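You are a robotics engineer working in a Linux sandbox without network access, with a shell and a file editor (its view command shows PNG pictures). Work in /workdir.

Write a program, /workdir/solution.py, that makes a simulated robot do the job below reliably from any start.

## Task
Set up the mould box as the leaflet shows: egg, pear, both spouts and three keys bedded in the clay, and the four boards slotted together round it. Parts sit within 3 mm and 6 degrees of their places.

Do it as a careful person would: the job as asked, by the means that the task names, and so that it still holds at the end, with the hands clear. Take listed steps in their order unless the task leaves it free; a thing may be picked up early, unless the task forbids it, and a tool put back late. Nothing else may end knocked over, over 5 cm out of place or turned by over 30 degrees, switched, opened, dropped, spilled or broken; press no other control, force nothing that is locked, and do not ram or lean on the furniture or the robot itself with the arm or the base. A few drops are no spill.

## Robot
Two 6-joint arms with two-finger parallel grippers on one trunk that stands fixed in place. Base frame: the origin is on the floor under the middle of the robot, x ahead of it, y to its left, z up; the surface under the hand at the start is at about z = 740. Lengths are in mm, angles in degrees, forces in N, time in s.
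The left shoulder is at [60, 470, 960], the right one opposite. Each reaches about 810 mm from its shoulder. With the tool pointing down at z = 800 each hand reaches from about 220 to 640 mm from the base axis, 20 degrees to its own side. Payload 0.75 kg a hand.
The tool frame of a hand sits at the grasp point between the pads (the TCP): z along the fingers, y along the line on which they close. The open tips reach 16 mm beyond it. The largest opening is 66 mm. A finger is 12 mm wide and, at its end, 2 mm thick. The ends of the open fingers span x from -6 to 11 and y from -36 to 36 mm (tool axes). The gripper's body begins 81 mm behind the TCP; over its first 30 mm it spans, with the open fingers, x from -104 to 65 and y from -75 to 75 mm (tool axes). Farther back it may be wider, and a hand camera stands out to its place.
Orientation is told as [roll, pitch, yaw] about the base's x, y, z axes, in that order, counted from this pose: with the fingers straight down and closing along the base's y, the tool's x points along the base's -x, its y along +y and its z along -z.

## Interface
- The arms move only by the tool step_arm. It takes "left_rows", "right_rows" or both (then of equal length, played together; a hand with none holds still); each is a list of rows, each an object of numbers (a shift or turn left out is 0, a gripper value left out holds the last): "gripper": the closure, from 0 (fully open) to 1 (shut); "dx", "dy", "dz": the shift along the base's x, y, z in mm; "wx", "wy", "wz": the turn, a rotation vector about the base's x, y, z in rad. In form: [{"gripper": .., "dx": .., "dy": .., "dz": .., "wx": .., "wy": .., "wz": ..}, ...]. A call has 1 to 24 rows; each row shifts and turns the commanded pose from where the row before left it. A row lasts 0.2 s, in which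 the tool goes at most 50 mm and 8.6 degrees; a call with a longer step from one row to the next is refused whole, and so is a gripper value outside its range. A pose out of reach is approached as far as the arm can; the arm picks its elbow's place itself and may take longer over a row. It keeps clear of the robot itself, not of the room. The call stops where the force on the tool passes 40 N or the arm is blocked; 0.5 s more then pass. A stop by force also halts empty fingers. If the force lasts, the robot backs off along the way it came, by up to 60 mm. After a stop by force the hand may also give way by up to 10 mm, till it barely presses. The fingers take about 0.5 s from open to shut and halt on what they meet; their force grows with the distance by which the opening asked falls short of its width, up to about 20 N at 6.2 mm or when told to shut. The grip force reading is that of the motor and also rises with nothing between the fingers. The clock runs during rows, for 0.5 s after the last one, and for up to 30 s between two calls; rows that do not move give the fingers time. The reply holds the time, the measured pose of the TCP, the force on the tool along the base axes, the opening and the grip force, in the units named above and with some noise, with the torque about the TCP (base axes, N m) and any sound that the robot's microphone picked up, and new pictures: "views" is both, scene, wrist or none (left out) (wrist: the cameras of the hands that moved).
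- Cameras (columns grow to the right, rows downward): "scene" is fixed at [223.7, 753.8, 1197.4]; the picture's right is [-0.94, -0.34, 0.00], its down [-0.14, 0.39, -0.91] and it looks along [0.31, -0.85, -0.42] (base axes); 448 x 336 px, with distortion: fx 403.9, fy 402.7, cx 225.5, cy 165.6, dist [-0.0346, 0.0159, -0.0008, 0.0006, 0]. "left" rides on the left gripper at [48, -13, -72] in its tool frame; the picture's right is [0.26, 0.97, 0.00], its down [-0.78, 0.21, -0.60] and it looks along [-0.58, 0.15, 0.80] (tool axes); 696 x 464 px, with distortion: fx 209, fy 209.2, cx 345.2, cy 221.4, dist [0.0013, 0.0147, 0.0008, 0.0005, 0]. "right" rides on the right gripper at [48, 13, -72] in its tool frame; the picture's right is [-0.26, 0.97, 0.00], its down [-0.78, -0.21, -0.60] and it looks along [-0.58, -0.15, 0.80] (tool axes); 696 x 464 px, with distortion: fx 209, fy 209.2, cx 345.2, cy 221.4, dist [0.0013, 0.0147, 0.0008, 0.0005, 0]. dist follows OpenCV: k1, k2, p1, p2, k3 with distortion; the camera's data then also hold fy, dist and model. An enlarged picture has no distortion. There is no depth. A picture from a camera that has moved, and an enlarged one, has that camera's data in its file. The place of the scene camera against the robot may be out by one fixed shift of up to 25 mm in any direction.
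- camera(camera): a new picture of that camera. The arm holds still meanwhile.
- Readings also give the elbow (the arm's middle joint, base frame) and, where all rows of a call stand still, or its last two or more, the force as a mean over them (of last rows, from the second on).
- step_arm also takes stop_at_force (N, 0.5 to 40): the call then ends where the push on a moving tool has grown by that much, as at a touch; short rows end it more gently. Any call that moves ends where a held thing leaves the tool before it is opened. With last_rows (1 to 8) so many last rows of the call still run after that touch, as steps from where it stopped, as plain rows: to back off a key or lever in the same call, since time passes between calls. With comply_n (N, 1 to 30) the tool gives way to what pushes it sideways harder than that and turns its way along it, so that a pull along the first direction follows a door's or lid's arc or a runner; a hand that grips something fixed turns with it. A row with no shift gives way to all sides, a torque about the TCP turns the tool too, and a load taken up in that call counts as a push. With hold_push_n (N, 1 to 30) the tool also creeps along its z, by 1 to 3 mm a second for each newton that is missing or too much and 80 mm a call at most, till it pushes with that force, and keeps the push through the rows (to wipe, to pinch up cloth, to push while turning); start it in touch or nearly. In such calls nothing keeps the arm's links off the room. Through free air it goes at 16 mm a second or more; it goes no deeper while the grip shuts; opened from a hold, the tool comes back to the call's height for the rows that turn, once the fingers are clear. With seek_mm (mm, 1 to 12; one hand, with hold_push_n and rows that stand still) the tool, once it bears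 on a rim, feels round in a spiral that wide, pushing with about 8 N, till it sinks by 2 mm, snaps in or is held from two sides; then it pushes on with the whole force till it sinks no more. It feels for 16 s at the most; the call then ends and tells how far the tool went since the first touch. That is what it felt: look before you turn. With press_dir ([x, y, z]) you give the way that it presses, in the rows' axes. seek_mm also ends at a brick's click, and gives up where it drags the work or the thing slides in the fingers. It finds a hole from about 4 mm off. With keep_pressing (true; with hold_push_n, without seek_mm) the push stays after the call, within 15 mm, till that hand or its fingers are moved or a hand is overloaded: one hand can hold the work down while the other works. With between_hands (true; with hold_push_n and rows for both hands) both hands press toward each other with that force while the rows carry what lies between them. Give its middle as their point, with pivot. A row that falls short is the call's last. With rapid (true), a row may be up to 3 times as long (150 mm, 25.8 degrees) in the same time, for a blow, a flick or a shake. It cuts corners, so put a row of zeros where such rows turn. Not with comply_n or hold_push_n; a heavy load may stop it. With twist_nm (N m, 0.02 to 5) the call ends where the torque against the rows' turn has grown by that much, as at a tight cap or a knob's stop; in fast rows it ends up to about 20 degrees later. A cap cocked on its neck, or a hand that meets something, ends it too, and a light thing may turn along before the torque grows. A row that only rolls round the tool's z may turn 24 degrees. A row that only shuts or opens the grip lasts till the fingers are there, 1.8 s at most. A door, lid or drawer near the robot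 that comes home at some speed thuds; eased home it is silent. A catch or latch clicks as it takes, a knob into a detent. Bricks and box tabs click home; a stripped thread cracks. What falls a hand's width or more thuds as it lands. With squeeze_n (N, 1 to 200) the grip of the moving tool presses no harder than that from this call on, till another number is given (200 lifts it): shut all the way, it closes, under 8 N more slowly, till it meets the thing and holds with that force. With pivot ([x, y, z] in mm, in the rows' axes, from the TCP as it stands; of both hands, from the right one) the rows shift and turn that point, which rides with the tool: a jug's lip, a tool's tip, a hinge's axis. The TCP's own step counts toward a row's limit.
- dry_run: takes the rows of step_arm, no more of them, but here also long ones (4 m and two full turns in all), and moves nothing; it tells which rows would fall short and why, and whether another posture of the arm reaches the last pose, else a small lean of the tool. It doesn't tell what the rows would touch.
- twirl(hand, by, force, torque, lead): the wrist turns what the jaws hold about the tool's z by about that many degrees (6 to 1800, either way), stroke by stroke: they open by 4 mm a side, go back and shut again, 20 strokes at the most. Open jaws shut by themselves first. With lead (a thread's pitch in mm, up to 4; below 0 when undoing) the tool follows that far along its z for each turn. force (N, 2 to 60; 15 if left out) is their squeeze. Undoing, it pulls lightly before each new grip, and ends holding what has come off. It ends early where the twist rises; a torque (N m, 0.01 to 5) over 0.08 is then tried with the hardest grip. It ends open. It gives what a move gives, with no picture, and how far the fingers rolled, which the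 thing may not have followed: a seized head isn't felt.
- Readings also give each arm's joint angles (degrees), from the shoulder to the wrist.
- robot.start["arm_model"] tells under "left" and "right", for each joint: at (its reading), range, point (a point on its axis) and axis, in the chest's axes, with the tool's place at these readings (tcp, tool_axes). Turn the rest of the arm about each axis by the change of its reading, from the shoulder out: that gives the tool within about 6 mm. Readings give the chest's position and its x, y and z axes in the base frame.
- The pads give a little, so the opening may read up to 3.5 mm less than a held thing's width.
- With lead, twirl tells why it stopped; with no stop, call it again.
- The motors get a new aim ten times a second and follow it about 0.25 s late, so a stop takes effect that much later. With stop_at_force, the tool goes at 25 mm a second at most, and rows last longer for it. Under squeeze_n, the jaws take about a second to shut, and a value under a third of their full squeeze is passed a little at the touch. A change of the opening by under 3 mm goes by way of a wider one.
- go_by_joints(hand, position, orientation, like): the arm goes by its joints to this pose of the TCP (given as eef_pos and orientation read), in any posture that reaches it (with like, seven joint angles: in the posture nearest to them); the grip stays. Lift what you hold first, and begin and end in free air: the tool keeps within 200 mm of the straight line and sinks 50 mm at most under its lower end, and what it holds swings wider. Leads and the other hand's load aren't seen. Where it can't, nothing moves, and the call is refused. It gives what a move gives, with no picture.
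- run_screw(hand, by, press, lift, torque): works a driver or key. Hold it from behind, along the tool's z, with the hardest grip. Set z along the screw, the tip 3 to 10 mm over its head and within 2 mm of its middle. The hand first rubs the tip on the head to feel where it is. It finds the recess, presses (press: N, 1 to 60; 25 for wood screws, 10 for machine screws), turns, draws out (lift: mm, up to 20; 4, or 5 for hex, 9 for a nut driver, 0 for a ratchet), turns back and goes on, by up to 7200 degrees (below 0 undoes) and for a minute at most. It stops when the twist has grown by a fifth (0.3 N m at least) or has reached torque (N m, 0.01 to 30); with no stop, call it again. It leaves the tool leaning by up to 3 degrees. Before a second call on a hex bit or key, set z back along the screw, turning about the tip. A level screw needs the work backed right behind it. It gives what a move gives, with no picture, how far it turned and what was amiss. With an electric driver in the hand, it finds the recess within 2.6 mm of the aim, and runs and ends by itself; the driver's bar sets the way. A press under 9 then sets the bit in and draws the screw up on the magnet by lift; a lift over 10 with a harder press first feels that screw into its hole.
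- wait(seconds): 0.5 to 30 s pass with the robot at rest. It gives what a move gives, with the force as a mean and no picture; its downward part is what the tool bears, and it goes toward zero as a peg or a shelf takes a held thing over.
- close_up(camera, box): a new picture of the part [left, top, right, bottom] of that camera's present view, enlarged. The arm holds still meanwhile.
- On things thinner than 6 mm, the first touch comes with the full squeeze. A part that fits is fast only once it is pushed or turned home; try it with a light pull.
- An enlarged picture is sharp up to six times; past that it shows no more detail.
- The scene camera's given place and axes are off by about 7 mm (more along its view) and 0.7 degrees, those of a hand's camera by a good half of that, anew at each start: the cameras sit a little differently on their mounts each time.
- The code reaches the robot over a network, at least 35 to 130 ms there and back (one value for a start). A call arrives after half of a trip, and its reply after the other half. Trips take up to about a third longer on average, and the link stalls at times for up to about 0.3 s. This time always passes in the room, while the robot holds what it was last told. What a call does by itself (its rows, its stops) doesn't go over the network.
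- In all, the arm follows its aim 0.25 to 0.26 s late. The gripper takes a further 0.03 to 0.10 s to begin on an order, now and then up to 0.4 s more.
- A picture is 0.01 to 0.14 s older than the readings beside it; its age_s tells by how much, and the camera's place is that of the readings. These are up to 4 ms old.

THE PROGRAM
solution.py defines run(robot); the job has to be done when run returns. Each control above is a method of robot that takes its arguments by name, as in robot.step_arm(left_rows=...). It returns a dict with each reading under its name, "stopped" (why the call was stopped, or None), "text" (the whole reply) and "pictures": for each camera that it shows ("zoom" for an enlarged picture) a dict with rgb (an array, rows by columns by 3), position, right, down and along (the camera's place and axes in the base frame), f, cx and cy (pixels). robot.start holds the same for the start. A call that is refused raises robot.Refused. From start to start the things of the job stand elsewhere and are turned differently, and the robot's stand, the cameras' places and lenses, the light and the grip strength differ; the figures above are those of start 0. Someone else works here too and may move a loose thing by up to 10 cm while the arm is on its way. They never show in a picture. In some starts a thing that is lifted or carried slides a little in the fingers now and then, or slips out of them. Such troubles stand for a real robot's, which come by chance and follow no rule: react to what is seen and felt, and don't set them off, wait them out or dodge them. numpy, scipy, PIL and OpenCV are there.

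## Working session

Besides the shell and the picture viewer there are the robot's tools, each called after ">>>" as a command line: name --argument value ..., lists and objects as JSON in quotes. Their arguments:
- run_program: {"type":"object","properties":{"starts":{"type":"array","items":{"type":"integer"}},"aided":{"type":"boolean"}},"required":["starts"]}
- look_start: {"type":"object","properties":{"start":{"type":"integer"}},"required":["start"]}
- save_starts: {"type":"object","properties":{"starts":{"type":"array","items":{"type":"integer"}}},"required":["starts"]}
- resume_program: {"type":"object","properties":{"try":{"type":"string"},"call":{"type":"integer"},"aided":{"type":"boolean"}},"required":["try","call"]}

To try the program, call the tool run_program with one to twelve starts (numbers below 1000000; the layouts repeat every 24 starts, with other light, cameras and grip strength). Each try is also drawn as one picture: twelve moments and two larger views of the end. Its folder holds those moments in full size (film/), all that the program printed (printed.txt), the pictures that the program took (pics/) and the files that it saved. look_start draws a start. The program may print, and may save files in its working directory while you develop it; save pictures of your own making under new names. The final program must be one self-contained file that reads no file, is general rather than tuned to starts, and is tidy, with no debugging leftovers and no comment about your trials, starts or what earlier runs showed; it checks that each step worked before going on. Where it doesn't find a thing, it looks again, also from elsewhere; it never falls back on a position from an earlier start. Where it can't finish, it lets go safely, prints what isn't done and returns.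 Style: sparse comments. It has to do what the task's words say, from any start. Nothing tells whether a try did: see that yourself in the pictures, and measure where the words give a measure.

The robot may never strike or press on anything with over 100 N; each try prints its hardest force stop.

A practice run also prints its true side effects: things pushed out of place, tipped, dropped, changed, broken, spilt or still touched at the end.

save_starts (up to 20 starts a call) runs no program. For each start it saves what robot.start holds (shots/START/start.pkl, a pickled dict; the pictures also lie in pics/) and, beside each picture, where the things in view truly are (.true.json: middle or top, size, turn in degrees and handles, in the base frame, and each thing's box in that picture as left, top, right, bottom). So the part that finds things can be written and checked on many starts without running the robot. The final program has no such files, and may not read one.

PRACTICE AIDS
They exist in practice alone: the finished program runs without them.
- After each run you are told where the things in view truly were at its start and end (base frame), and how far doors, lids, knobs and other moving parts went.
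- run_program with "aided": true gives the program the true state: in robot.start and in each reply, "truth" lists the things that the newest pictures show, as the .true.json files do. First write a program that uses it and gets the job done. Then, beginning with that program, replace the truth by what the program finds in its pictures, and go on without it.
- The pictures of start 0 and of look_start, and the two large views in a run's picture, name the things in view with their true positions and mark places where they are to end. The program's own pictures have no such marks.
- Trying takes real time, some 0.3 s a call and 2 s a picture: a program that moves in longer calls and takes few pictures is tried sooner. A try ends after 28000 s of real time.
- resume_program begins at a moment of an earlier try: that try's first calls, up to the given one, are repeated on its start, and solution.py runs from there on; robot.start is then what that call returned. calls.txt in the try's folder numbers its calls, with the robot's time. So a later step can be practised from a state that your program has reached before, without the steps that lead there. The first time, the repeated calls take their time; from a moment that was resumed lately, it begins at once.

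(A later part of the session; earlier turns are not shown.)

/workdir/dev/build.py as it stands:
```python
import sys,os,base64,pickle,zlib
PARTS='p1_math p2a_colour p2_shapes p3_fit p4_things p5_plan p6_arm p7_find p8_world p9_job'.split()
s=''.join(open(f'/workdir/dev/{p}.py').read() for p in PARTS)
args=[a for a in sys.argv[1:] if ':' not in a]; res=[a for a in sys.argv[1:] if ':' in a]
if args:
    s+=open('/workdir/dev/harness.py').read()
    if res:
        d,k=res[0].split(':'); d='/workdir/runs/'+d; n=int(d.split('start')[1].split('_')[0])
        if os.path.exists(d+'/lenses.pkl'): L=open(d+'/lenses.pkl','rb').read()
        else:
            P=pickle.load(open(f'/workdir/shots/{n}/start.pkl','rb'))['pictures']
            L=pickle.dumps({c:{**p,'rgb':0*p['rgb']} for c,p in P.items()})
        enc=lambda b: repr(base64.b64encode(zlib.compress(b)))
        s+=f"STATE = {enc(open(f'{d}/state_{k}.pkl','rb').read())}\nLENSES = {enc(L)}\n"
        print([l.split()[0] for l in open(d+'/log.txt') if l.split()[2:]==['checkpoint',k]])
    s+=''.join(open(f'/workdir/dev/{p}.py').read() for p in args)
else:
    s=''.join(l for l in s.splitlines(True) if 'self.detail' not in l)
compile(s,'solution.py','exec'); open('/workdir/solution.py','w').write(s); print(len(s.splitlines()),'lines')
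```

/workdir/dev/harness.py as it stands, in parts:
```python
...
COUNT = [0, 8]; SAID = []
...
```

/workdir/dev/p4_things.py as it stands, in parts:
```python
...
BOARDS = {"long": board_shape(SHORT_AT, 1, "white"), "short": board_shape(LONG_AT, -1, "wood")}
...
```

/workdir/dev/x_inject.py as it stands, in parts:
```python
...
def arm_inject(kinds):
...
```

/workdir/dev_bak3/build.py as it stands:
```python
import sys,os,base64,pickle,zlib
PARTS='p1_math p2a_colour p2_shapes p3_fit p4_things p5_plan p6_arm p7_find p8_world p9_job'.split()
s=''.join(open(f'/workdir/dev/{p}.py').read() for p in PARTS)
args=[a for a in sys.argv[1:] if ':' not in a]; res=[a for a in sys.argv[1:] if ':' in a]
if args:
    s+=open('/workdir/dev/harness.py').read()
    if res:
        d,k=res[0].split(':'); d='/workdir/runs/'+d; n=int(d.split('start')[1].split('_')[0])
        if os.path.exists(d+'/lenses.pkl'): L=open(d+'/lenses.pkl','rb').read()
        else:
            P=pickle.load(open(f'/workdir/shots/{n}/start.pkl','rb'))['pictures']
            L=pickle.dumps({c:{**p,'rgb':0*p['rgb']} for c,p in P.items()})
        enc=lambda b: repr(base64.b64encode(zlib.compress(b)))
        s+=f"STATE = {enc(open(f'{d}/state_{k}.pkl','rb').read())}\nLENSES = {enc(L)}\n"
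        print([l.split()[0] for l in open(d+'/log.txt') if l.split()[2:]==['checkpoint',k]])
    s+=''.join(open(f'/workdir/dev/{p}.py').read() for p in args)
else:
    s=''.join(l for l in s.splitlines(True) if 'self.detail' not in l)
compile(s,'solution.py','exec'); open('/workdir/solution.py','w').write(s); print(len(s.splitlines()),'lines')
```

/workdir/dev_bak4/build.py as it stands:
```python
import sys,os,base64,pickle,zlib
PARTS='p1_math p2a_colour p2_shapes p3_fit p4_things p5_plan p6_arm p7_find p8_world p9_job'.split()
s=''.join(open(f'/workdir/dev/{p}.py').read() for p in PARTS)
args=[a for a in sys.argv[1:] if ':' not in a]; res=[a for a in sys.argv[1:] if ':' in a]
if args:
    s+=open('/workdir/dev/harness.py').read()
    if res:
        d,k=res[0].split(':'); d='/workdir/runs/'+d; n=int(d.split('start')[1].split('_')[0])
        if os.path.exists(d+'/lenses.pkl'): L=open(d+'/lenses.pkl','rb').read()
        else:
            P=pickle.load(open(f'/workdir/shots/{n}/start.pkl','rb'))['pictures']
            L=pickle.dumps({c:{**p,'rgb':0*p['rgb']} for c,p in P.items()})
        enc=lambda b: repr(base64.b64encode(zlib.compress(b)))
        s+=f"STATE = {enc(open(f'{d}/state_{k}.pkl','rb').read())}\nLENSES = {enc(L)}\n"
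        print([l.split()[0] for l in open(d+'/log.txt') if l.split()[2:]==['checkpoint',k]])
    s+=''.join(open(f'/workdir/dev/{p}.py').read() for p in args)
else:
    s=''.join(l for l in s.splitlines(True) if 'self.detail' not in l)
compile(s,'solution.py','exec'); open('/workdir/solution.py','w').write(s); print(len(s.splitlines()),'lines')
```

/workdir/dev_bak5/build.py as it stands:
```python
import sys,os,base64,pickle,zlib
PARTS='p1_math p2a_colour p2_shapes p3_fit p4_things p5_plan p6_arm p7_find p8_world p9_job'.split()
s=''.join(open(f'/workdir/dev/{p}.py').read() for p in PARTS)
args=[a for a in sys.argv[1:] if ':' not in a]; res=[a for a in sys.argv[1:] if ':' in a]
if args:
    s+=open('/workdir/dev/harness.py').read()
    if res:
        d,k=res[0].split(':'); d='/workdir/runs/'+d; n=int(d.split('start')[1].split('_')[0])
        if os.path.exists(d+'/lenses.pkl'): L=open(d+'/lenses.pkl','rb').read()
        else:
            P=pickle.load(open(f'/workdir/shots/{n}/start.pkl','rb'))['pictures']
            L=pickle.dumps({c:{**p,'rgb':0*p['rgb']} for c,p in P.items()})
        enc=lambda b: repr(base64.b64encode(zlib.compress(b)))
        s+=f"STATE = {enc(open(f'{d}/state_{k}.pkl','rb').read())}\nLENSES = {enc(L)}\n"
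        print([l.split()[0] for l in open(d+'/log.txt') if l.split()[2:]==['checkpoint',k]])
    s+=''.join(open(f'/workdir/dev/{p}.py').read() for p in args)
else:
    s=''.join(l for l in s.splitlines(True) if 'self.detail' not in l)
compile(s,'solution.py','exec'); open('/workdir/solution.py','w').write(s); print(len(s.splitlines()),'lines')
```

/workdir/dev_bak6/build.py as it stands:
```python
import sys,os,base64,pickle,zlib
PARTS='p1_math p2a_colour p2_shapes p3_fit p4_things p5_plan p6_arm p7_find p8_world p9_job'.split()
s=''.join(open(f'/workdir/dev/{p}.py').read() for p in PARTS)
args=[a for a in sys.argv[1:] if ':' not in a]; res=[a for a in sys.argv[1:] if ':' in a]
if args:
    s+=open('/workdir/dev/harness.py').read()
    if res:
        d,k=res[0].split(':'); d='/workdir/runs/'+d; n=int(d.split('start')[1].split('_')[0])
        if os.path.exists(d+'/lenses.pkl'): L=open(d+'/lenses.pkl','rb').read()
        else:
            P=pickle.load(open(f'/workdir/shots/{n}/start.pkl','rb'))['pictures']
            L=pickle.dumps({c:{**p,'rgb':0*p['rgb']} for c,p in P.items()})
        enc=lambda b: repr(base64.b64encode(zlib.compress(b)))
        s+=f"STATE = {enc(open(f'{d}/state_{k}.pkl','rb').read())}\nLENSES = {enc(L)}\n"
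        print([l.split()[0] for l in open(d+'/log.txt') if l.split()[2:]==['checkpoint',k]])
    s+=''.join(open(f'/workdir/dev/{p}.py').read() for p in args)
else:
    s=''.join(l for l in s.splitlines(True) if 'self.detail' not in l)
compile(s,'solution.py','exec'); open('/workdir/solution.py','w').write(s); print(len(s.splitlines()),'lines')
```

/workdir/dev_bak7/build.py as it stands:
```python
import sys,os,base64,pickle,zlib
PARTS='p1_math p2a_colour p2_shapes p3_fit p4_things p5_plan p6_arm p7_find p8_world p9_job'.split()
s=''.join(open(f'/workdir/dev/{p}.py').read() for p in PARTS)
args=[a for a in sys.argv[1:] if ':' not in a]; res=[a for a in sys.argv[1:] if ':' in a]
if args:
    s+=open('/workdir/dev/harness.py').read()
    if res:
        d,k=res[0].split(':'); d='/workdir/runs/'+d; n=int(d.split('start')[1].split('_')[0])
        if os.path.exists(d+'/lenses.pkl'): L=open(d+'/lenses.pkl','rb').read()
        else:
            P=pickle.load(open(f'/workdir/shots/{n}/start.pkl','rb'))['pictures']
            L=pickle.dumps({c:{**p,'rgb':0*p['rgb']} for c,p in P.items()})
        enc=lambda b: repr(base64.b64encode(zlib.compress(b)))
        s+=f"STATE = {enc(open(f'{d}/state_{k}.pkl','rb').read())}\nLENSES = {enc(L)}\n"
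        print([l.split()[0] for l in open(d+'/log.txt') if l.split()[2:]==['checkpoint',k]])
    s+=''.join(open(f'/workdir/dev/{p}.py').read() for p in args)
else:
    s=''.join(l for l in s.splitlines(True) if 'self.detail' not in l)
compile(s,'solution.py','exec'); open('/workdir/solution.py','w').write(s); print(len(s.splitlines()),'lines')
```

```bash
cd /workdir; ./L 039_start142 "plan|lower|set |TROUBLE|hunt|slid|refit|deliv|draw|pressed|watch|held" 0 999 210; ./L 038_start142 "set 0 |truth" 100 135 200
```

```text
469 0 === plan 10 short left cost 8.79 25 at [468.9 245.8 824.2] lean 7 to -96 camx 84
473 839 refit support 0.75 275.99
473 839 refit short [469.1 260.8 788.4]
480 856 held short 1 0.75 210.97 gap 9.00 at [ 4.4 -0.2 34.7] axis [-0.127, 0.008, -0.992] shift [-0. -0.1 -0.5 0.3 0.3 -0.1] one [-0. 0. 0.1] 0.20
480 856 delivery station 13 of 25 raised 0.00 at [298. -44. 815.] lean 7 to -57 camx 120
481 859 TROUBLE the left arm stopped: stopped in row 8 (left hand): the held thing left the tool; the commanded pose is now the measured one
485 861 hunt first short
488 865 hunt short 2 0.78 1423.46 [430.8 260.1 777.3] y [0.02, 0.04, 1.0] z [-0.99, 0.12, 0.02] truth [[399.0, 16.0, 798.0], 0), [433.0, 261.0, 772.0], 90)]
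491 873 hunt short 2 0.78 1564.29 [430.8 260.7 773. ] y [-0.01, 0.0, 1.0] z [-0.99, 0.12, -0.01] truth [[399.0, 16.0, 798.0], 0), [433.0, 261.0, 772.0], 90)]
491 873 === plan 10 short left cost 36.84 25 at [431.5 183.7 781.2] lean 44 to -7 camx -7
493 885 refit support 0.77 593.12
493 885 refit short [431.4 262.2 773.6]
499 896 held short 1 0.82 260.75 gap 15.40 at [-11.3 -76.4 0.1] axis [-0.7, -0.005, -0.715] shift [ 0.7 -0. -0. -0.4 -1.5 -0.2] one [0. 0. 0.1] 0.28
499 896 delivery station 3 of 25 raised 0.00 at [313.5 184.5 771.8] lean 44 to 89 camx -90
499 896 TROUBLE no clear way for the left hand
500 898 delivery station 2 of 24 raised 0.00 at [313.5 184.5 771.8] lean 44 to 89 camx -90
504 914 held short 1 0.69 266.32 gap 15.40 at [-13.2 -76.4 2.5] axis [-0.759, -0.001, -0.651] shift [-0.4 -0. 1. -0.1 5. -0.3] one [-0. 0.3 0.1] 1.18
507 920 lower True miss None [-0.3 1. -0.5] [-0.8 1.6 3.5] F [-3.2 5.3 6.8]
512 929 === plan 10 short left cost 8.79 25 at [389.7 190.3 816.2] lean 7 to 180 camx -0
517 946 refit support 0.92 300.15
517 946 refit short [388.7 191.3 780.5]
523 956 held short 1 0.98 204.92 gap 8.00 at [ 3.7 -0.2 32.7] axis [-0.119, 0.004, -0.993] shift [-0.1 -0.1 -1.7 0.2 -0.2 0.1] one [0.2 0.2 0.9] 0.81
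523 956 delivery station 13 of 25 raised 0.00 at [297.9 -43.8 812.9] lean 7 to -58 camx 120
526 964 held short 1 0.95 205.23 gap 8.00 at [ 3.5 -0.2 32.7] axis [-0.116, 0.01, -0.993] shift [-0.1 0. -0. 0.3 -0.2 -0.1] one [ 0.1 -0.2 0. ] 0.15
531 975 lower True miss None [ 0.3 -0.1 0.3] [0.2 0.4 3.7] F [-0.7 2.4 7.7]
534 980 === plan 10 short right cost 3.50 1 at [303.4 -54.4 811.5] lean 35 to 120 camx 120
539 993 refit support 0.96 555.50
539 993 refit short [296.7 -42.5 780.6]
545 1004 held short 1 0.89 287.45 gap 8.30 at [-7.2 -0.1 33.1] axis [0.565, 0.002, -0.825] shift [ 1.7 0. -1.4 -0.5 0.7 0. ] one [-0.1 0.3 0.7] 0.35
545 1004 delivery station 0 of 1 raised 0.00 at [541.9 -25.6 829.3] lean 34 to 78 camx 79
547 1013 watch 3.89 327.21 [ 346.4 -62. -264.1] at [ 220.5 46.5 1022.9] lean 15 to 30 camx 149
549 1013 held short 2 0.91 987.08 gap 8.30 at [-6.9 0.5 31.7] axis [0.575, -0.003, -0.818] shift [ 0.6 0.5 -1.2 -0.1 -0.7 -0.4] one [-0.1 1.1 -0.3] 0.77
552 1016 held short 2 0.92 986.85 gap 8.30 at [-7.2 0.5 31.5] axis [0.572, -0.004, -0.82] shift [ 0.1 0.4 -1.5 -0.1 -0.5 -0.4] one [-0.1 1.1 -0.1] 0.90
564 1037 lower True miss ([-0.5, -0.1, -1.1], (0.611474578577288)) [-0.1 0.2 -2.4] [-1.2 -0.2 -0. ] [-1.2 -0.8 0.8] [-1. -0.1 0.9] [-0.8 -0.3 0.5] [ 0.5 -0.3 0.9] [ 1. 0.3 -2.5] [ 1.3 0.2 -2.1] [ 1. 0. -1.6] [-
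569 1042 set 10 short True 0.89 off [0.3 0.6 0.1] turn 1.02 2
573 1049 set 7 long True 0.84 off [ 0.8 -1.2 0. ] turn 1.88 2
573 1049 set 9 short True 0.98 off [ 1.1 -0.1 0.2] turn 1.64 2
573 1049 set 8 long True 0.82 off [ 0.7 -0.5 0.3] turn 2.74 2
574 1049 set 0 egg True 0.90 off [-1.1 0.7 1.7] turn 0.72 2
575 1049 set 1 pear True 0.96 off [-0.6 -0.2 0.2] turn 3.30 2
576 1049 set 3 spout True 0.99 off [-1.1 0.7 -0.7] turn 0.79 2
577 1049 set 2 spout True 0.94 off [-1.5 1.3 0.4] turn 0.87 2
578 1049 set 5 key True 0.92 off [-2. 1.8 3.4] turn 0.57 2
579 1049 set 4 key True 0.98 off [-1.5 -0.1 -0.1] turn 0.32 2
580 1049 set 6 key True 0.99 off [-0.4 1.5 2.9] turn 1.38 2
580 1049 set 10 short True 0.72 off [0.1 0.9 0.5] turn 0.49 2
122 228 truth: est-true [-0.7 -0.1 2.2] est [-31.7 2. 71.2] tilt 99
135 248 set 0 egg True 0.96 off [-0.3 0.2 1.1] turn 1.49 2
135 248 truth: est-true [-0.1 -0.1 1.1] est [-30.3 3.2 47.1] tilt 96
```

```bash
cd /workdir; python3 dev/build.py x_all
```

```text
2463 lines
```

>>> run_program --starts '[150,151,152,153,154,155,156,157,158,159]' --aided true

```text
start 150: the program ran to its end; ended at 714 s after 445 calls; force stops 0; side effects: none; picture: runs/040_start150/film.png
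truly, at the start (base frame, mm): mould board middle [570.0, 29.0, 763.0], turned 177.0 degrees; clay egg middle [626.0, -271.0, 759.0], turned -96.0 degrees; pouring spout middle [478.0, -216.0, 774.0], turned -87.0 degrees; clay pear middle [355.0, -207.0, 757.0], turned 146.0 degrees; pouring spout middle [483.0, -326.0, 774.0], turned -87.0 degrees; mould key middle [623.0, -181.0, 753.0], turned -171.0 degrees; mould key middle [419.0, -435.0, 753.0], turned -175.0 degrees; mould key middle [388.0, -315.0, 753.0], turned 55.0 degrees; long board middle [474.0, 271.0, 788.0], turned -96.0 degrees; short board middle [520.0, 266.0, 788.0], turned -96.0 degrees; long board middle [566.0, 261.0, 788.0], turned -96.0 degrees; short board middle [611.0, 256.0, 788.0], turned -96.0 degrees; model rest middle [466.0, -242.0, 755.0], turned -87.0 degrees; key block middle [555.0, -235.0, 748.0], turned -90.0 degrees; board rack middle [543.0, 263.0, 754.0], turned -96.0 degrees
truly, at the end (base frame, mm): mould board middle [444.0, 41.0, 763.0], turned 171.0 degrees; clay egg middle [473.0, 33.0, 786.0], turned 171.0 degrees; pouring spout middle [407.0, 1.0, 785.0], turned 171.0 degrees; clay pear middle [414.0, 45.0, 786.0], turned 171.0 degrees; pouring spout middle [466.0, -7.0, 785.0], turned 171.0 degrees; mould key middle [503.0, 75.0, 790.0], turned 174.0 degrees; mould key middle [397.0, 93.0, 790.0], turned -44.0 degrees; mould key middle [436.0, -3.0, 790.0], turned -151.0 degrees; long board middle [434.0, -22.0, 798.0], turned -9.0 degrees; short board middle [372.0, 53.0, 798.0], turned -99.0 degrees; long board middle [454.0, 103.0, 798.0], turned -9.0 degrees; short board middle [516.0, 29.0, 798.0], turned -99.0 degrees
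DONE []
445 714.3 157 cpu 60 MB 219

start 151: the program ran to its end; ended at 860 s after 497 calls; force stops 0; side effects: none; picture: runs/040_start151/film.png
truly, at the start (base frame, mm): mould board middle [471.0, -107.0, 763.0], turned -90.0 degrees; clay egg middle [645.0, -321.0, 759.0], turned -40.0 degrees; pouring spout middle [444.0, -342.0, 774.0], turned -89.0 degrees; clay pear middle [375.0, -241.0, 757.0], turned 171.0 degrees; pouring spout middle [446.0, -452.0, 774.0], turned -89.0 degrees; mould key middle [627.0, 84.0, 753.0], turned -116.0 degrees; mould key middle [676.0, -207.0, 753.0], turned -95.0 degrees; mould key middle [624.0, -184.0, 753.0], turned -124.0 degrees; long board middle [345.0, 173.0, 788.0], turned -93.0 degrees; short board middle [391.0, 171.0, 788.0], turned -93.0 degrees; long board middle [437.0, 168.0, 788.0], turned -93.0 degrees; short board middle [483.0, 166.0, 788.0], turned -93.0 degrees; board rack middle [414.0, 170.0, 754.0], turned -93.0 degrees; model rest middle [431.0, -368.0, 755.0], turned -89.0 degrees; key block middle [555.0, -335.0, 748.0], turned -90.0 degrees
truly, at the end (base frame, mm): mould board middle [471.0, -108.0, 763.0], turned -90.0 degrees; clay egg middle [474.0, -78.0, 786.0], turned -92.0 degrees; pouring spout middle [516.0, -78.0, 785.0], turned -89.0 degrees; clay pear middle [471.0, -137.0, 786.0], turned -104.0 degrees; pouring spout middle [515.0, -138.0, 785.0], turned -90.0 degrees; mould key middle [427.0, -54.0, 790.0], turned -95.0 degrees; mould key middle [515.0, -107.0, 790.0], turned -104.0 degrees; long board middle [409.0, -107.0, 798.0], turned -90.0 degrees; short board middle [472.0, -180.0, 798.0], turned 0.0 degrees; long board middle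 [535.0, -107.0, 798.0], turned -90.0 degrees; short board middle [472.0, -34.0, 798.0], turned 0.0 degrees; model rest middle [430.0, -369.0, 755.0], turned -89.0 degrees
Trying again: the right arm stopped: stopped in row 9 (right hand): the held thing left the tool; the commanded pose is now the measured one
DONE []
497 859.5 169 cpu 72 MB 293

start 152: the program ran to its end; ended at 757 s after 457 calls; force stops 0; side effects: none; picture: runs/040_start152/film.png
truly, at the start (base frame, mm): mould board middle [348.0, 45.0, 763.0], turned 102.0 degrees; clay egg middle [421.0, -189.0, 759.0], turned 116.0 degrees; pouring spout middle [526.0, -199.0, 774.0], turned -86.0 degrees; clay pear middle [621.0, -312.0, 757.0], turned -121.0 degrees; pouring spout middle [534.0, -309.0, 774.0], turned -86.0 degrees; mould key middle [688.0, -228.0, 753.0], turned -16.0 degrees; mould key middle [673.0, -184.0, 753.0], turned 137.0 degrees; mould key middle [376.0, -135.0, 753.0], turned -153.0 degrees; long board middle [576.0, 296.0, 788.0], turned -127.0 degrees; short board middle [613.0, 269.0, 788.0], turned -127.0 degrees; long board middle [650.0, 241.0, 788.0], turned -127.0 degrees; short board middle [687.0, 214.0, 788.0], turned -127.0 degrees; model rest middle [514.0, -225.0, 755.0], turned -86.0 degrees; key block middle [605.0, -185.0, 748.0], turned -90.0 degrees
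truly, at the end (base frame, mm): mould board middle [348.0, 45.0, 763.0], turned 102.0 degrees; clay egg middle [352.0, 15.0, 786.0], turned 102.0 degrees; pouring spout middle [298.0, 65.0, 785.0], turned 101.0 degrees; clay pear middle [342.0, 74.0, 786.0], turned 102.0 degrees; pouring spout middle [311.0, 7.0, 785.0], turned 102.0 degrees; mould key middle [381.0, 106.0, 790.0], turned 17.0 degrees; mould key middle [402.0, 0.0, 790.0], turned -174.0 degrees; mould key middle [305.0, 36.0, 790.0], turned 89.0 degrees; long board middle [410.0, 57.0, 798.0], turned 102.0 degrees; short board middle [334.0, 116.0, 798.0], turned -168.0 degrees; long board middle [287.0, 31.0, 798.0], turned -78.0 degrees; short board middle [363.0, -28.0, 798.0], turned -168.0 degrees
DONE []
457 756.5 154 cpu 61 MB 223

start 153: the program ran to its end; ended at 982 s after 544 calls; force stops 0; side effects: none; picture: runs/040_start153/film.png
truly, at the start (base frame, mm): mould board middle [520.0, -3.0, 763.0], turned -96.0 degrees; clay egg middle [487.0, -439.0, 759.0], turned -144.0 degrees; pouring spout middle [468.0, -246.0, 774.0], turned -91.0 degrees; clay pear middle [359.0, -204.0, 757.0], turned -121.0 degrees; pouring spout middle [465.0, -356.0, 774.0], turned -91.0 degrees; mould key middle [540.0, -378.0, 749.0], turned -177.0 degrees; mould key middle [336.0, -5.0, 753.0], turned -164.0 degrees; mould key middle [616.0, -187.0, 753.0], turned 89.0 degrees; long board middle [463.0, 306.0, 788.0], turned -122.0 degrees; short board middle [502.0, 281.0, 788.0], turned -122.0 degrees; long board middle [541.0, 257.0, 788.0], turned -122.0 degrees; short board middle [580.0, 233.0, 788.0], turned -122.0 degrees; model rest middle [454.0, -271.0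, 755.0], turned -91.0 degrees; key block middle [542.0, -238.0, 748.0], turned -85.0 degrees; board rack middle [521.0, 269.0, 754.0], turned -122.0 degrees
truly, at the end (base frame, mm): mould board middle [474.0, 5.0, 763.0], turned -94.0 degrees; clay egg middle [479.0, 35.0, 786.0], turned -94.0 degrees; pouring spout middle [520.0, 32.0, 785.0], turned -94.0 degrees; clay pear middle [472.0, -25.0, 786.0], turned -94.0 degrees; pouring spout middle [516.0, -28.0, 785.0], turned -94.0 degrees; mould key middle [434.0, 63.0, 790.0], turned 160.0 degrees; mould key middle [426.0, -45.0, 790.0], turned -177.0 degrees; mould key middle [518.0, 2.0, 790.0], turned 94.0 degrees; long board middle [536.0, 1.0, 798.0], turned -94.0 degrees; short board middle [469.0, -67.0, 798.0], turned 176.0 degrees; long board middle [411.0, 11.0, 798.0], turned -94.0 degrees; short board middle [479.0, 79.0, 798.0], turned 176.0 degrees
Trying again: the key is not in the hand
DONE []
544 982.0 173 cpu 82 MB 295

start 154: the program ran to its end; ended at 1058 s after 593 calls; force stops 0; side effects: none; picture: runs/040_start154/film.png
truly, at the start (base frame, mm): mould board middle [499.0, 65.0, 763.0], turned -94.0 degrees; clay egg middle [356.0, -278.0, 759.0], turned -102.0 degrees; pouring spout middle [473.0, -225.0, 774.0], turned -87.0 degrees; clay pear middle [326.0, 0.0, 757.0], turned -103.0 degrees; pouring spout middle [480.0, -335.0, 774.0], turned -87.0 degrees; mould key middle [637.0, -73.0, 753.0], turned -26.0 degrees; mould key middle [487.0, -93.0, 753.0], turned 158.0 degrees; mould key middle [649.0, 116.0, 753.0], turned 19.0 degrees; long board middle [514.0, 284.0, 788.0], turned -58.0 degrees; short board middle [553.0, 308.0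, 788.0], turned -58.0 degrees; long board middle [592.0, 332.0, 788.0], turned -58.0 degrees; short board middle [631.0, 357.0, 788.0], turned -58.0 degrees; board rack middle [573.0, 320.0, 754.0], turned -58.0 degrees; model rest middle [461.0, -251.0, 755.0], turned -87.0 degrees; key block middle [555.0, -185.0, 748.0], turned -90.0 degrees
truly, at the end (base frame, mm): mould board middle [499.0, 64.0, 763.0], turned -94.0 degrees; clay egg middle [504.0, 94.0, 786.0], turned -93.0 degrees; pouring spout middle [541.0, 31.0, 785.0], turned -94.0 degrees; clay pear middle [497.0, 34.0, 786.0], turned -95.0 degrees; pouring spout middle [546.0, 90.0, 785.0], turned -94.0 degrees; mould key middle [459.0, 121.0, 790.0], turned -10.0 degrees; mould key middle [451.0, 14.0, 790.0], turned 116.0 degrees; mould key middle [543.0, 60.0, 790.0], turned -14.0 degrees; long board middle [436.0, 70.0, 798.0], turned -94.0 degrees; short board middle [494.0, -9.0, 798.0], turned -5.0 degrees; long board middle [562.0, 59.0, 798.0], turned -94.0 degrees; short board middle [505.0, 137.0, 798.0], turned -5.0 degrees
DONE []
593 1058.3 185 cpu 80 MB 236

start 155: the program ran to its end; ended at 893 s after 522 calls; force stops 0; side effects: none; picture: runs/040_start155/film.png
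truly, at the start (base frame, mm): mould board middle [514.0, 20.0, 763.0], turned -96.0 degrees; clay egg middle [382.0, -379.0, 759.0], turned -142.0 degrees; pouring spout middle [472.0, -232.0, 774.0], turned -90.0 degrees; clay pear middle [371.0, -229.0, 757.0], turned 108.0 degrees; pouring spout middle [471.0, -342.0, 774.0], turned -90.0 degrees; mould key middle [621.0, -149.0, 753.0], turned 81.0 degrees; mould key middle [692.0, -286.0, 753.0], turned -135.0 degrees; mould key middle [364.0, 28.0, 753.0], turned -113.0 degrees; long board middle [471.0, 297.0, 788.0], turned -93.0 degrees; short board middle [517.0, 295.0, 788.0], turned -93.0 degrees; long board middle [563.0, 292.0, 788.0], turned -93.0 degrees; short board middle [609.0, 290.0, 788.0], turned -93.0 degrees; model rest middle [458.0, -257.0, 755.0], turned -90.0 degrees; key block middle [555.0, -235.0, 748.0], turned -90.0 degrees; board rack middle [540.0, 294.0, 754.0], turned -93.0 degrees
truly, at the end (base frame, mm): mould board middle [419.0, 29.0, 763.0], turned -94.0 degrees; clay egg middle [424.0, 59.0, 786.0], turned -94.0 degrees; pouring spout middle [465.0, 56.0, 785.0], turned -94.0 degrees; clay pear middle [417.0, -1.0, 786.0], turned -94.0 degrees; pouring spout middle [462.0, -4.0, 785.0], turned -94.0 degrees; mould key middle [462.0, 26.0, 790.0], turned 104.0 degrees; mould key middle [371.0, -21.0, 790.0], turned -117.0 degrees; mould key middle [379.0, 86.0, 790.0], turned -62.0 degrees; long board middle [482.0, 26.0, 798.0], turned -94.0 degrees; short board middle [414.0, -43.0, 798.0], turned -4.0 degrees; long board middle [356.0, 34.0, 798.0], turned -94.0 degrees; short board middle [425.0, 102.0, 798.0], turned -4.0 degrees
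Trying again: no hand can take the key
DONE []
522 893.2 183 cpu 87 MB 291

start 156: the program ran to its end; ended at 740 s after 463 calls; force stops 0; side effects: none; picture: runs/040_start156/film.png
truly, at the start (base frame, mm): mould board middle [367.0, -25.0, 763.0], turned -7.0 degrees; clay egg middle [362.0, -335.0, 759.0], turned 56.0 degrees; pouring spout middle [474.0, -308.0, 774.0], turned -88.0 degrees; clay pear middle [571.0, -428.0, 757.0], turned -89.0 degrees; pouring spout middle [478.0, -418.0, 774.0], turned -88.0 degrees; mould key middle [340.0, -175.0, 753.0], turned -91.0 degrees; mould key middle [489.0, -168.0, 753.0], turned 167.0 degrees; mould key middle [620.0, -66.0, 753.0], turned 15.0 degrees; long board middle [482.0, 202.0, 788.0], turned -100.0 degrees; short board middle [527.0, 194.0, 788.0], turned -100.0 degrees; long board middle [572.0, 186.0, 788.0], turned -100.0 degrees; short board middle [618.0, 179.0, 788.0], turned -100.0 degrees; model rest middle [461.0, -334.0, 755.0], turned -88.0 degrees; key block middle [555.0, -285.0, 748.0], turned -90.0 degrees; board rack middle [550.0, 190.0, 754.0], turned -100.0 degrees
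truly, at the end (base frame, mm): mould board middle [367.0, -25.0, 763.0], turned -7.0 degrees; clay egg middle [338.0, -18.0, 786.0], turned -7.0 degrees; pouring spout middle [402.0, 17.0, 785.0], turned -7.0 degrees; clay pear middle [397.0, -28.0, 786.0], turned -7.0 degrees; pouring spout middle [342.0, 22.0, 785.0], turned -6.0 degrees; mould key middle [415.0, -75.0, 790.0], turned -163.0 degrees; mould key middle [309.0, -62.0, 790.0], turned 74.0 degrees; long board middle [373.0, 38.0, 798.0], turned 174.0 degrees; short board middle [439.0, -32.0, 798.0], turned -97.0 degrees; long board middle [358.0, -87.0, 798.0], turned -6.0 degrees; short board middle [293.0, -17.0, 798.0], turned -97.0 degrees; model rest middle [461.0, -336.0, 755.0], turned -88.0 degrees
DONE []
463 739.6 172 cpu 69 MB 226

start 157: the program ran to its end; ended at 1111 s after 626 calls; force stops 0; side effects: none; picture: runs/040_start157/film.png
truly, at the start (base frame, mm): mould board middle [575.0, -58.0, 763.0], turned -92.0 degrees; clay egg middle [554.0, -404.0, 759.0], turned 30.0 degrees; pouring spout middle [424.0, -321.0, 774.0], turned -84.0 degrees; clay pear middle [390.0, -149.0, 757.0], turned 124.0 degrees; pouring spout middle [436.0, -430.0, 774.0], turned -84.0 degrees; mould key middle [383.0, -14.0, 753.0], turned 177.0 degrees; mould key middle [617.0, -303.0, 753.0], turned 49.0 degrees; mould key middle [286.0, -49.0, 753.0], turned 123.0 degrees; long board middle [466.0, 192.0, 788.0], turned -73.0 degrees; short board middle [510.0, 205.0, 788.0], turned -73.0 degrees; long board middle [554.0, 219.0, 788.0], turned -73.0 degrees; short board middle [598.0, 232.0, 788.0], turned -73.0 degrees; model rest middle [413.0, -347.0,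 755.0], turned -84.0 degrees; key block middle [556.0, -294.0, 748.0], turned -83.0 degrees; board rack middle [532.0, 212.0, 754.0], turned -73.0 degrees; leaflet middle [808.0, -113.0, 873.0], turned -88.0 degrees
truly, at the end (base frame, mm): mould board middle [528.0, -61.0, 763.0], turned -94.0 degrees; clay egg middle [533.0, -31.0, 786.0], turned -94.0 degrees; pouring spout middle [575.0, -34.0, 785.0], turned -76.0 degrees; clay pear middle [527.0, -91.0, 786.0], turned -94.0 degrees; pouring spout middle [571.0, -94.0, 785.0], turned -93.0 degrees; mould key middle [488.0, -4.0, 790.0], turned 37.0 degrees; mould key middle [573.0, -63.0, 790.0], turned -24.0 degrees; long board middle [591.0, -64.0, 798.0], turned -93.0 degrees; short board middle [525.0, -133.0, 798.0], turned 176.0 degrees; long board middle [466.0, -56.0, 798.0], turned -93.0 degrees; short board middle [533.0, 13.0, 798.0], turned -3.0 degrees; model rest middle [412.0, -345.0, 755.0], turned -84.0 degrees
Trying again: something is in the right hand's way
DONE []
626 1110.6 199 cpu 81 MB 235

start 158: the program ran to its end; ended at 843 s after 507 calls; force stops 0; side effects: none; picture: runs/040_start158/film.png
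truly, at the start (base frame, mm): mould board middle [532.0, -53.0, 763.0], turned 102.0 degrees; clay egg middle [299.0, -373.0, 759.0], turned 110.0 degrees; pouring spout middle [446.0, -288.0, 774.0], turned -89.0 degrees; clay pear middle [338.0, -67.0, 757.0], turned 16.0 degrees; pouring spout middle [448.0, -398.0, 774.0], turned -89.0 degrees; mould key middle [369.0, -460.0, 753.0], turned 124.0 degrees; mould key middle [309.0, -132.0, 753.0], turned 25.0 degrees; mould key middle [644.0, -240.0, 753.0], turned -4.0 degrees; long board middle [292.0, 226.0, 788.0], turned -109.0 degrees; short board middle [335.0, 211.0, 788.0], turned -109.0 degrees; long board middle [379.0, 195.0, 788.0], turned -109.0 degrees; short board middle [422.0, 180.0, 788.0], turned -109.0 degrees; board rack middle [357.0, 203.0, 754.0], turned -109.0 degrees; model rest middle [433.0, -314.0, 755.0], turned -89.0 degrees
truly, at the end (base frame, mm): mould board middle [484.0, -59.0, 763.0], turned 99.0 degrees; clay egg middle [486.0, -89.0, 786.0], turned 98.0 degrees; clay pear middle [478.0, -29.0, 786.0], turned 100.0 degrees; mould key middle [536.0, -105.0, 790.0], turned 97.0 degrees; mould key middle [518.0, 2.0, 790.0], turned 5.0 degrees; long board middle [422.0, -70.0, 798.0], turned -81.0 degrees; short board middle [472.0, 13.0, 798.0], turned 10.0 degrees; long board middle [546.0, -48.0, 798.0], turned -81.0 degrees; short board middle [496.0, -131.0, 798.0], turned -170.0 degrees; model rest middle [431.0, -315.0, 755.0], turned -89.0 degrees
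DONE []
507 842.6 169 cpu 69 MB 226

start 159: the program ran to its end; ended at 764 s after 464 calls; force stops 0; side effects: none; picture: runs/040_start159/film.png
truly, at the start (base frame, mm): mould board middle [432.0, -28.0, 763.0], turned 89.0 degrees; clay egg middle [404.0, -392.0, 759.0], turned -27.0 degrees; pouring spout middle [465.0, -297.0, 774.0], turned -79.0 degrees; clay pear middle [677.0, -341.0, 757.0], turned -175.0 degrees; pouring spout middle [485.0, -405.0, 774.0], turned -79.0 degrees; mould key middle [653.0, -155.0, 753.0], turned -47.0 degrees; mould key middle [557.0, -183.0, 753.0], turned -166.0 degrees; mould key middle [641.0, -443.0, 753.0], turned -102.0 degrees; long board middle [390.0, 223.0, 788.0], turned -94.0 degrees; short board middle [436.0, 220.0, 788.0], turned -94.0 degrees; long board middle [482.0, 217.0, 788.0], turned -94.0 degrees; short board middle [528.0, 214.0, 788.0], turned -94.0 degrees; model rest middle [457.0, -324.0, 755.0], turned -79.0 degrees; key block middle [605.0, -285.0, 748.0], turned -90.0 degrees; board rack middle [459.0, 219.0, 754.0], turned -94.0 degrees
truly, at the end (base frame, mm): mould board middle [432.0, -28.0, 763.0], turned 89.0 degrees; clay egg middle [428.0, -58.0, 786.0], turned 89.0 degrees; pouring spout middle [389.0, -57.0, 785.0], turned 89.0 degrees; clay pear middle [432.0, 2.0, 786.0], turned 90.0 degrees; pouring spout middle [389.0, 3.0, 785.0], turned 89.0 degrees; mould key middle [475.0, -82.0, 790.0], turned -6.0 degrees; mould key middle [387.0, -27.0, 790.0], turned -120.0 degrees; mould key middle [477.0, 26.0, 790.0], turned -95.0 degrees; long board middle [368.0, -26.0, 798.0], turned -91.0 degrees; short board middle [432.0, 46.0,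 798.0], turned -1.0 degrees; long board middle [494.0, -28.0, 798.0], turned -91.0 degrees; short board middle [430.0, -101.0, 798.0], turned -1.0 degrees; model rest middle [455.0, -322.0, 755.0], turned -79.0 degrees
DONE []
464 764.2 162 cpu 66 MB 224
```

```bash
cd /workdir; ./L 040_start151 "set 1 |truth" 0 999 150 | grep -A1 "set 1 "; ./L 040_start157 "set [23] |truth" 0 999 150 | grep -A1 "set [23] "; ls runs/040_start157 | grep -v "^o[0-9]"; ls runs/040_start157/pics | tail -5
```

```text
109 201 set 1 pear True 0.95 off [ 0.4 -0.1 1.2] turn 2.43 2
109 201 truth: est-true [ 0.4 -0.1 1.2] est [30.4 0.9 47.2] tilt 87
--
285 446 set 1 pear True 0.91 off [ 0.2 -0.3 0.6] turn 1.45 2
285 446 truth: est-true [1.2 0.7 0.6] est [30.2 0.7 46.6] tilt 86
--
489 848 set 1 pear True 0.80 off [ 0.5 -1.2 0.5] turn 2.09 2
489 848 truth: est-true [ 1.5 -0.2 0.5] est [30.5 -0.2 46.5] tilt 86
163 286 set 2 spout False 0.87 off [ 0.3 10.4 -2.8] turn 0.83 2
163 286 truth: est-true [ 0.2 -0.7 0.2] est [-29.7 54.4 43.2] tilt 86
178 308 set 2 spout True 0.96 off [ 0.8 0.8 -0.4] turn 1.87 2
178 308 truth: est-true [ 1. -0.2 0.6] est [-29.2 44.8 45.6] tilt 87
--
214 359 set 3 spout None 0.93 off [-0.4 2.7 -1. ] turn 0.43 2
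214 359 truth: est-true [-0.1 -0.5 0. ] est [29.6 46.7 45. ] tilt 22
218 362 set 3 spout False 0.88 off [-0.2 3.3 -1. ] turn 0.80 2
218 362 truth: est-true [0. 0.2 0. ] est [29.8 47.3 45. ] tilt 22
232 382 set 3 spout True 0.92 off [ 0.6 0.7 -0. ] turn 0.39 2
232 382 truth: est-true [ 0.7 -0.5 1. ] est [30.6 44.7 46. ] tilt 23
--
347 559 set 2 spout True 0.90 off [ 0.4 1.3 -0.2] turn 0.41 2
347 559 truth: est-true [0.7 0.3 0.8] est [-29.6 45.3 45.8] tilt 87
348 559 set 3 spout True 0.93 off [0.4 0.2 0.4] turn 0.83 2
348 559 truth: est-true [ 0.5 -1. 1.4] est [30.4 44.2 46.4] tilt 23
--
619 1100 set 2 spout True 0.92 off [ 1.1 -0.4 -0.7] turn 0.56 2
619 1100 truth: est-true [ 1.3 -1.4 0.3] est [-28.9 43.6 45.3] tilt 88
620 1100 set 3 spout True 0.87 off [ 1.1 -0.4 -0.6] turn 0.46 2
620 1100 truth: est-true [ 1.2 -1.5 0.4] est [31.1 43.6 45.4] tilt 23
calls.txt
film
film.png
kept.pkl
lenses.pkl
log.txt
moves.pkl
pics
printed.txt
solution.py
state_0.pkl
state_1.pkl
state_10.pkl
state_2.pkl
state_3.pkl
state_4.pkl
state_5.pkl
state_6.pkl
state_7.pkl
state_8.pkl
state_9.pkl
state_a.pkl
state_b.pkl
state_z.pkl
676_zoom.png
677_zoom.json
677_zoom.png
678_zoom.json
678_zoom.png
```

```bash
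cd /workdir; cat dev/t_fail.py | head -40; python3 dev/t_fail.py 038 040 2>&1 | cut -c1-200 | head -70
```

```text
import glob,sys,re,collections
C=collections.defaultdict(collections.Counter)
for pat in sys.argv[1:]:
  for f in sorted(glob.glob(f'/workdir/runs/{pat}_start*/log.txt')):
    kind=None;n=0
    for l in open(f):
        m=re.search(r'=== plan (\d+) (\w+)',l)
        if m: kind=m[2];n=0
        if 'lower False miss (' in l: n+=1
        if 'lower True miss (' in l: C[kind][n]+=1;n=0
        if "doesn't go into" in l: C[kind]['gave up']+=1;n=0
for k,c in C.items(): print(k,dict(c))
egg {0: 20}
pear {0: 20}
spout {0: 39, 1: 1}
key {0: 58, 1: 2}
long {0: 41, 'gave up': 1, 2: 1, 1: 1}
short {0: 39}
```

```bash
cd /workdir; for r in runs/038_start* runs/040_start*; do r=$(basename $r); echo "$r: $(./L $r " set [0-9]+ [a-z]+ False|pressed|dislodged" | awk '{printf "%s:%s%s[%s %s %s] ", $1,$5,$4,$9,$10,$11}' | cut -c1-260)"; done
```

```text
038_start140: 197:spout2[[-0.5 7.9 -1.9]] 240:spout3[[-0.5 10.9 -2.4]] 
038_start141: 170:spout2[[ 0.1 5.9] 215:spout3[[-0.3 11.6 -2.6]] 
038_start142: 242:spout3[[ 0.1 12.2] 
038_start143: 143:spout2[[-0. 11.2 -2.6]] 203:spout3[[-0.2 11.9 -1.7]] 227:spout3[[ 0.3 4.1] 363:spout2[[ 0.4 7.5] 
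038_start144: 184:spout2[[ 0.2 5.1] 230:spout3[[-0.4 10.8 -2.1]] 252:spout3[[-0.7 5. -1.7]] 273:spout3[[ 0.1 3.3] 
038_start145: 310:pear1[[ 1.1 -0.3] 311:spout3[[ 0.9 8.1] 323:pear[  ] 
038_start146: 
038_start147: 205:spout3[[ 0. 10.4] 340:spout3[[-0.6 5.5 -1.8]] 
038_start148: 172:spout2[[-0.5 5.8 -1.6]] 319:spout3[[ 0.1 6.5] 
038_start149: 151:spout2[[-0.1 11.1 -2.8]] 489:long8[[-5.1 -0.5 0.8]] 523:long8[[3.2 0.1 0.3]] 
040_start150: 161:spout2[[ 0.2 12.] 
040_start151: 135:spout2[[ 0.2 10.9] 155:spout2[[ 0.2 3.5] 
040_start152: 
040_start153: 161:spout2[[-0.3 5.5 -1.6]] 211:spout3[[ 0.4 10.6] 
040_start154: 185:spout2[[ 0.6 10.9] 228:spout3[[-0.3 10.7 -2.8]] 355:spout2[[-0.5 6.7 -1.6]] 
040_start155: 182:spout3[[ 0.4 6.1] 203:spout3[[-0.1 3.1 -1.] 280:Falsekey[  ] 338:spout2[[-1.1 4. -1.2]] 
040_start156: 273:spout3[[ 0.8 7.] 
040_start157: 163:spout2[[ 0.3 10.4] 218:spout3[[-0.2 3.3 -1.] 440:long7[[ 4.6 -0.2] 
040_start158: 151:spout2[[-0.7 10.8 -2.8]] 194:spout3[[ 0.4 11.] 
040_start159: 138:spout2[[-0.9 11.6 -2.6]] 
```

```bash
cd /workdir/dev; cat x_inject.py x_dropb.py x_drops.py; cd ..; for r in runs/03[3-9]_start* runs/040_start*; do r=$(basename $r); ./L $r "left the tool|not in the hand|doesn't show in the hand" | while read l; do n=$(echo $l | cut -d' ' -f1); echo "$r $n $(./L $r "=== plan" 0 $n | tail -1 | cut -d' ' -f3-8) | $(./L $r "hunt .* 2 " $n $((n+15)) | tail -1 | sed 's/.*truth//' | cut -c1-120)"; done; done
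```

```text
INJECT = {"left": 0, "seen": set()}
def arm_inject(kinds):
    _pick, _follow = Job.pick, Arm.follow
    def pick(self, arm, thing, T):
        _pick(self, arm, thing, T)
        key = next(i for i in range(11) if PLACES[i][0] == thing.kind and not self.occupant(i))
        if thing.kind in kinds and key not in INJECT["seen"]:
            INJECT["seen"].add(key); INJECT["arm"] = arm
    def follow(self, path, **k):
        if INJECT.get("arm") is self and self.held and len(path) > 5 and "gap" in k:
            INJECT["arm"] = None
            rng = np.random.default_rng(int(abs(self.q).sum() * 1e6))
            part = path[:max(2, int(len(path) * min(rng.uniform(0.15, 1.15), 1)))]
            _follow(self, part, hold=0)
            log("INJECT drop", self.held.kind, "at", self.held.pose[:3, 3], "from mould", len(part), len(path))
            self.grip(self.gap + 14); self.send([{"dx": 0.0}] * 3); self.grip(0)
            COUNT[0] -= 1
            raise Trouble("injected")
        return _follow(self, path, **k)
    Job.pick, Arm.follow = pick, follow

def run(robot):
    job = begin(robot); arm_inject(BOARDS); COUNT[1] = 9
    try:
        if not job.mould: job.take_stock(job.calibrate()); checkpoint(job, "a")
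        job.attempt(job.draw_mould); log("mould now", six(job.mould.pose))
        for index in range(7, 11): job.persist(job.advance, index)
        print("DONE")
    except (Enough, Trouble) as e: print("enough:", e)
    finally: print(ROBOT.n, ROBOT.t); finish()

def run(robot):
    job = begin(robot); arm_inject(PARTS); COUNT[1] = 7
    try:
        if not job.mould: job.take_stock(job.calibrate()); checkpoint(job, "a")
        job.attempt(job.draw_mould); log("mould now", six(job.mould.pose))
        job.persist(job.complete, BEDDED, tries=3)
        print("DONE")
    except (Enough, Trouble) as e: print("enough:", e)
    finally: print(ROBOT.n, ROBOT.t); finish()
033_start103 522 === plan 10 short left cost | 
033_start96 503 === plan 10 short left cost | 
033_start97 525 === plan 10 short left cost | 
035_start117 396 === plan 8 long left cost |  [[487.0, -68.0, 798.0], 0), [509.0, 255.0, 783.0], 65)]
038_start142 481 === plan 10 short left cost |  [[399.0, 16.0, 798.0], 0), [433.0, 257.0, 772.0], 90)]
038_start149 623 === plan 10 short left cost |  [[467.0, -77.0, 798.0], 0), [495.0, 290.0, 772.0], 90)]
039_start142 481 === plan 10 short left cost |  [[399.0, 16.0, 798.0], 0), [433.0, 261.0, 772.0], 90)]
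040_start151 301 === plan 7 long right cost |  [[344.0, 169.0, 788.0], 0), [436.0, 168.0, 788.0], 0)]
040_start153 270 === plan 5 key right cost |  [[540.0, -378.0, 749.0], 90), [328.0, 44.0, 753.0], 0), [518.0, 2.0, 790.0], 0)]awk: fatal: cannot open file `/workdir/runs/036_start108/log.txt' for reading: No such file or directory
```

```bash
cd /workdir; cat > dev/x_dropfull.py <<'EOF'
arm_inject(BOARDS); COUNT[1] = 9
EOF
sed -i 's/min(rng.uniform(0.15, 1.15), 1)/min(rng.uniform(0.1, 1.0)**1.3, 1)/' dev/x_inject.py; python3 dev/build.py x_inject x_dropfull x_all
```

```text
2485 lines
```

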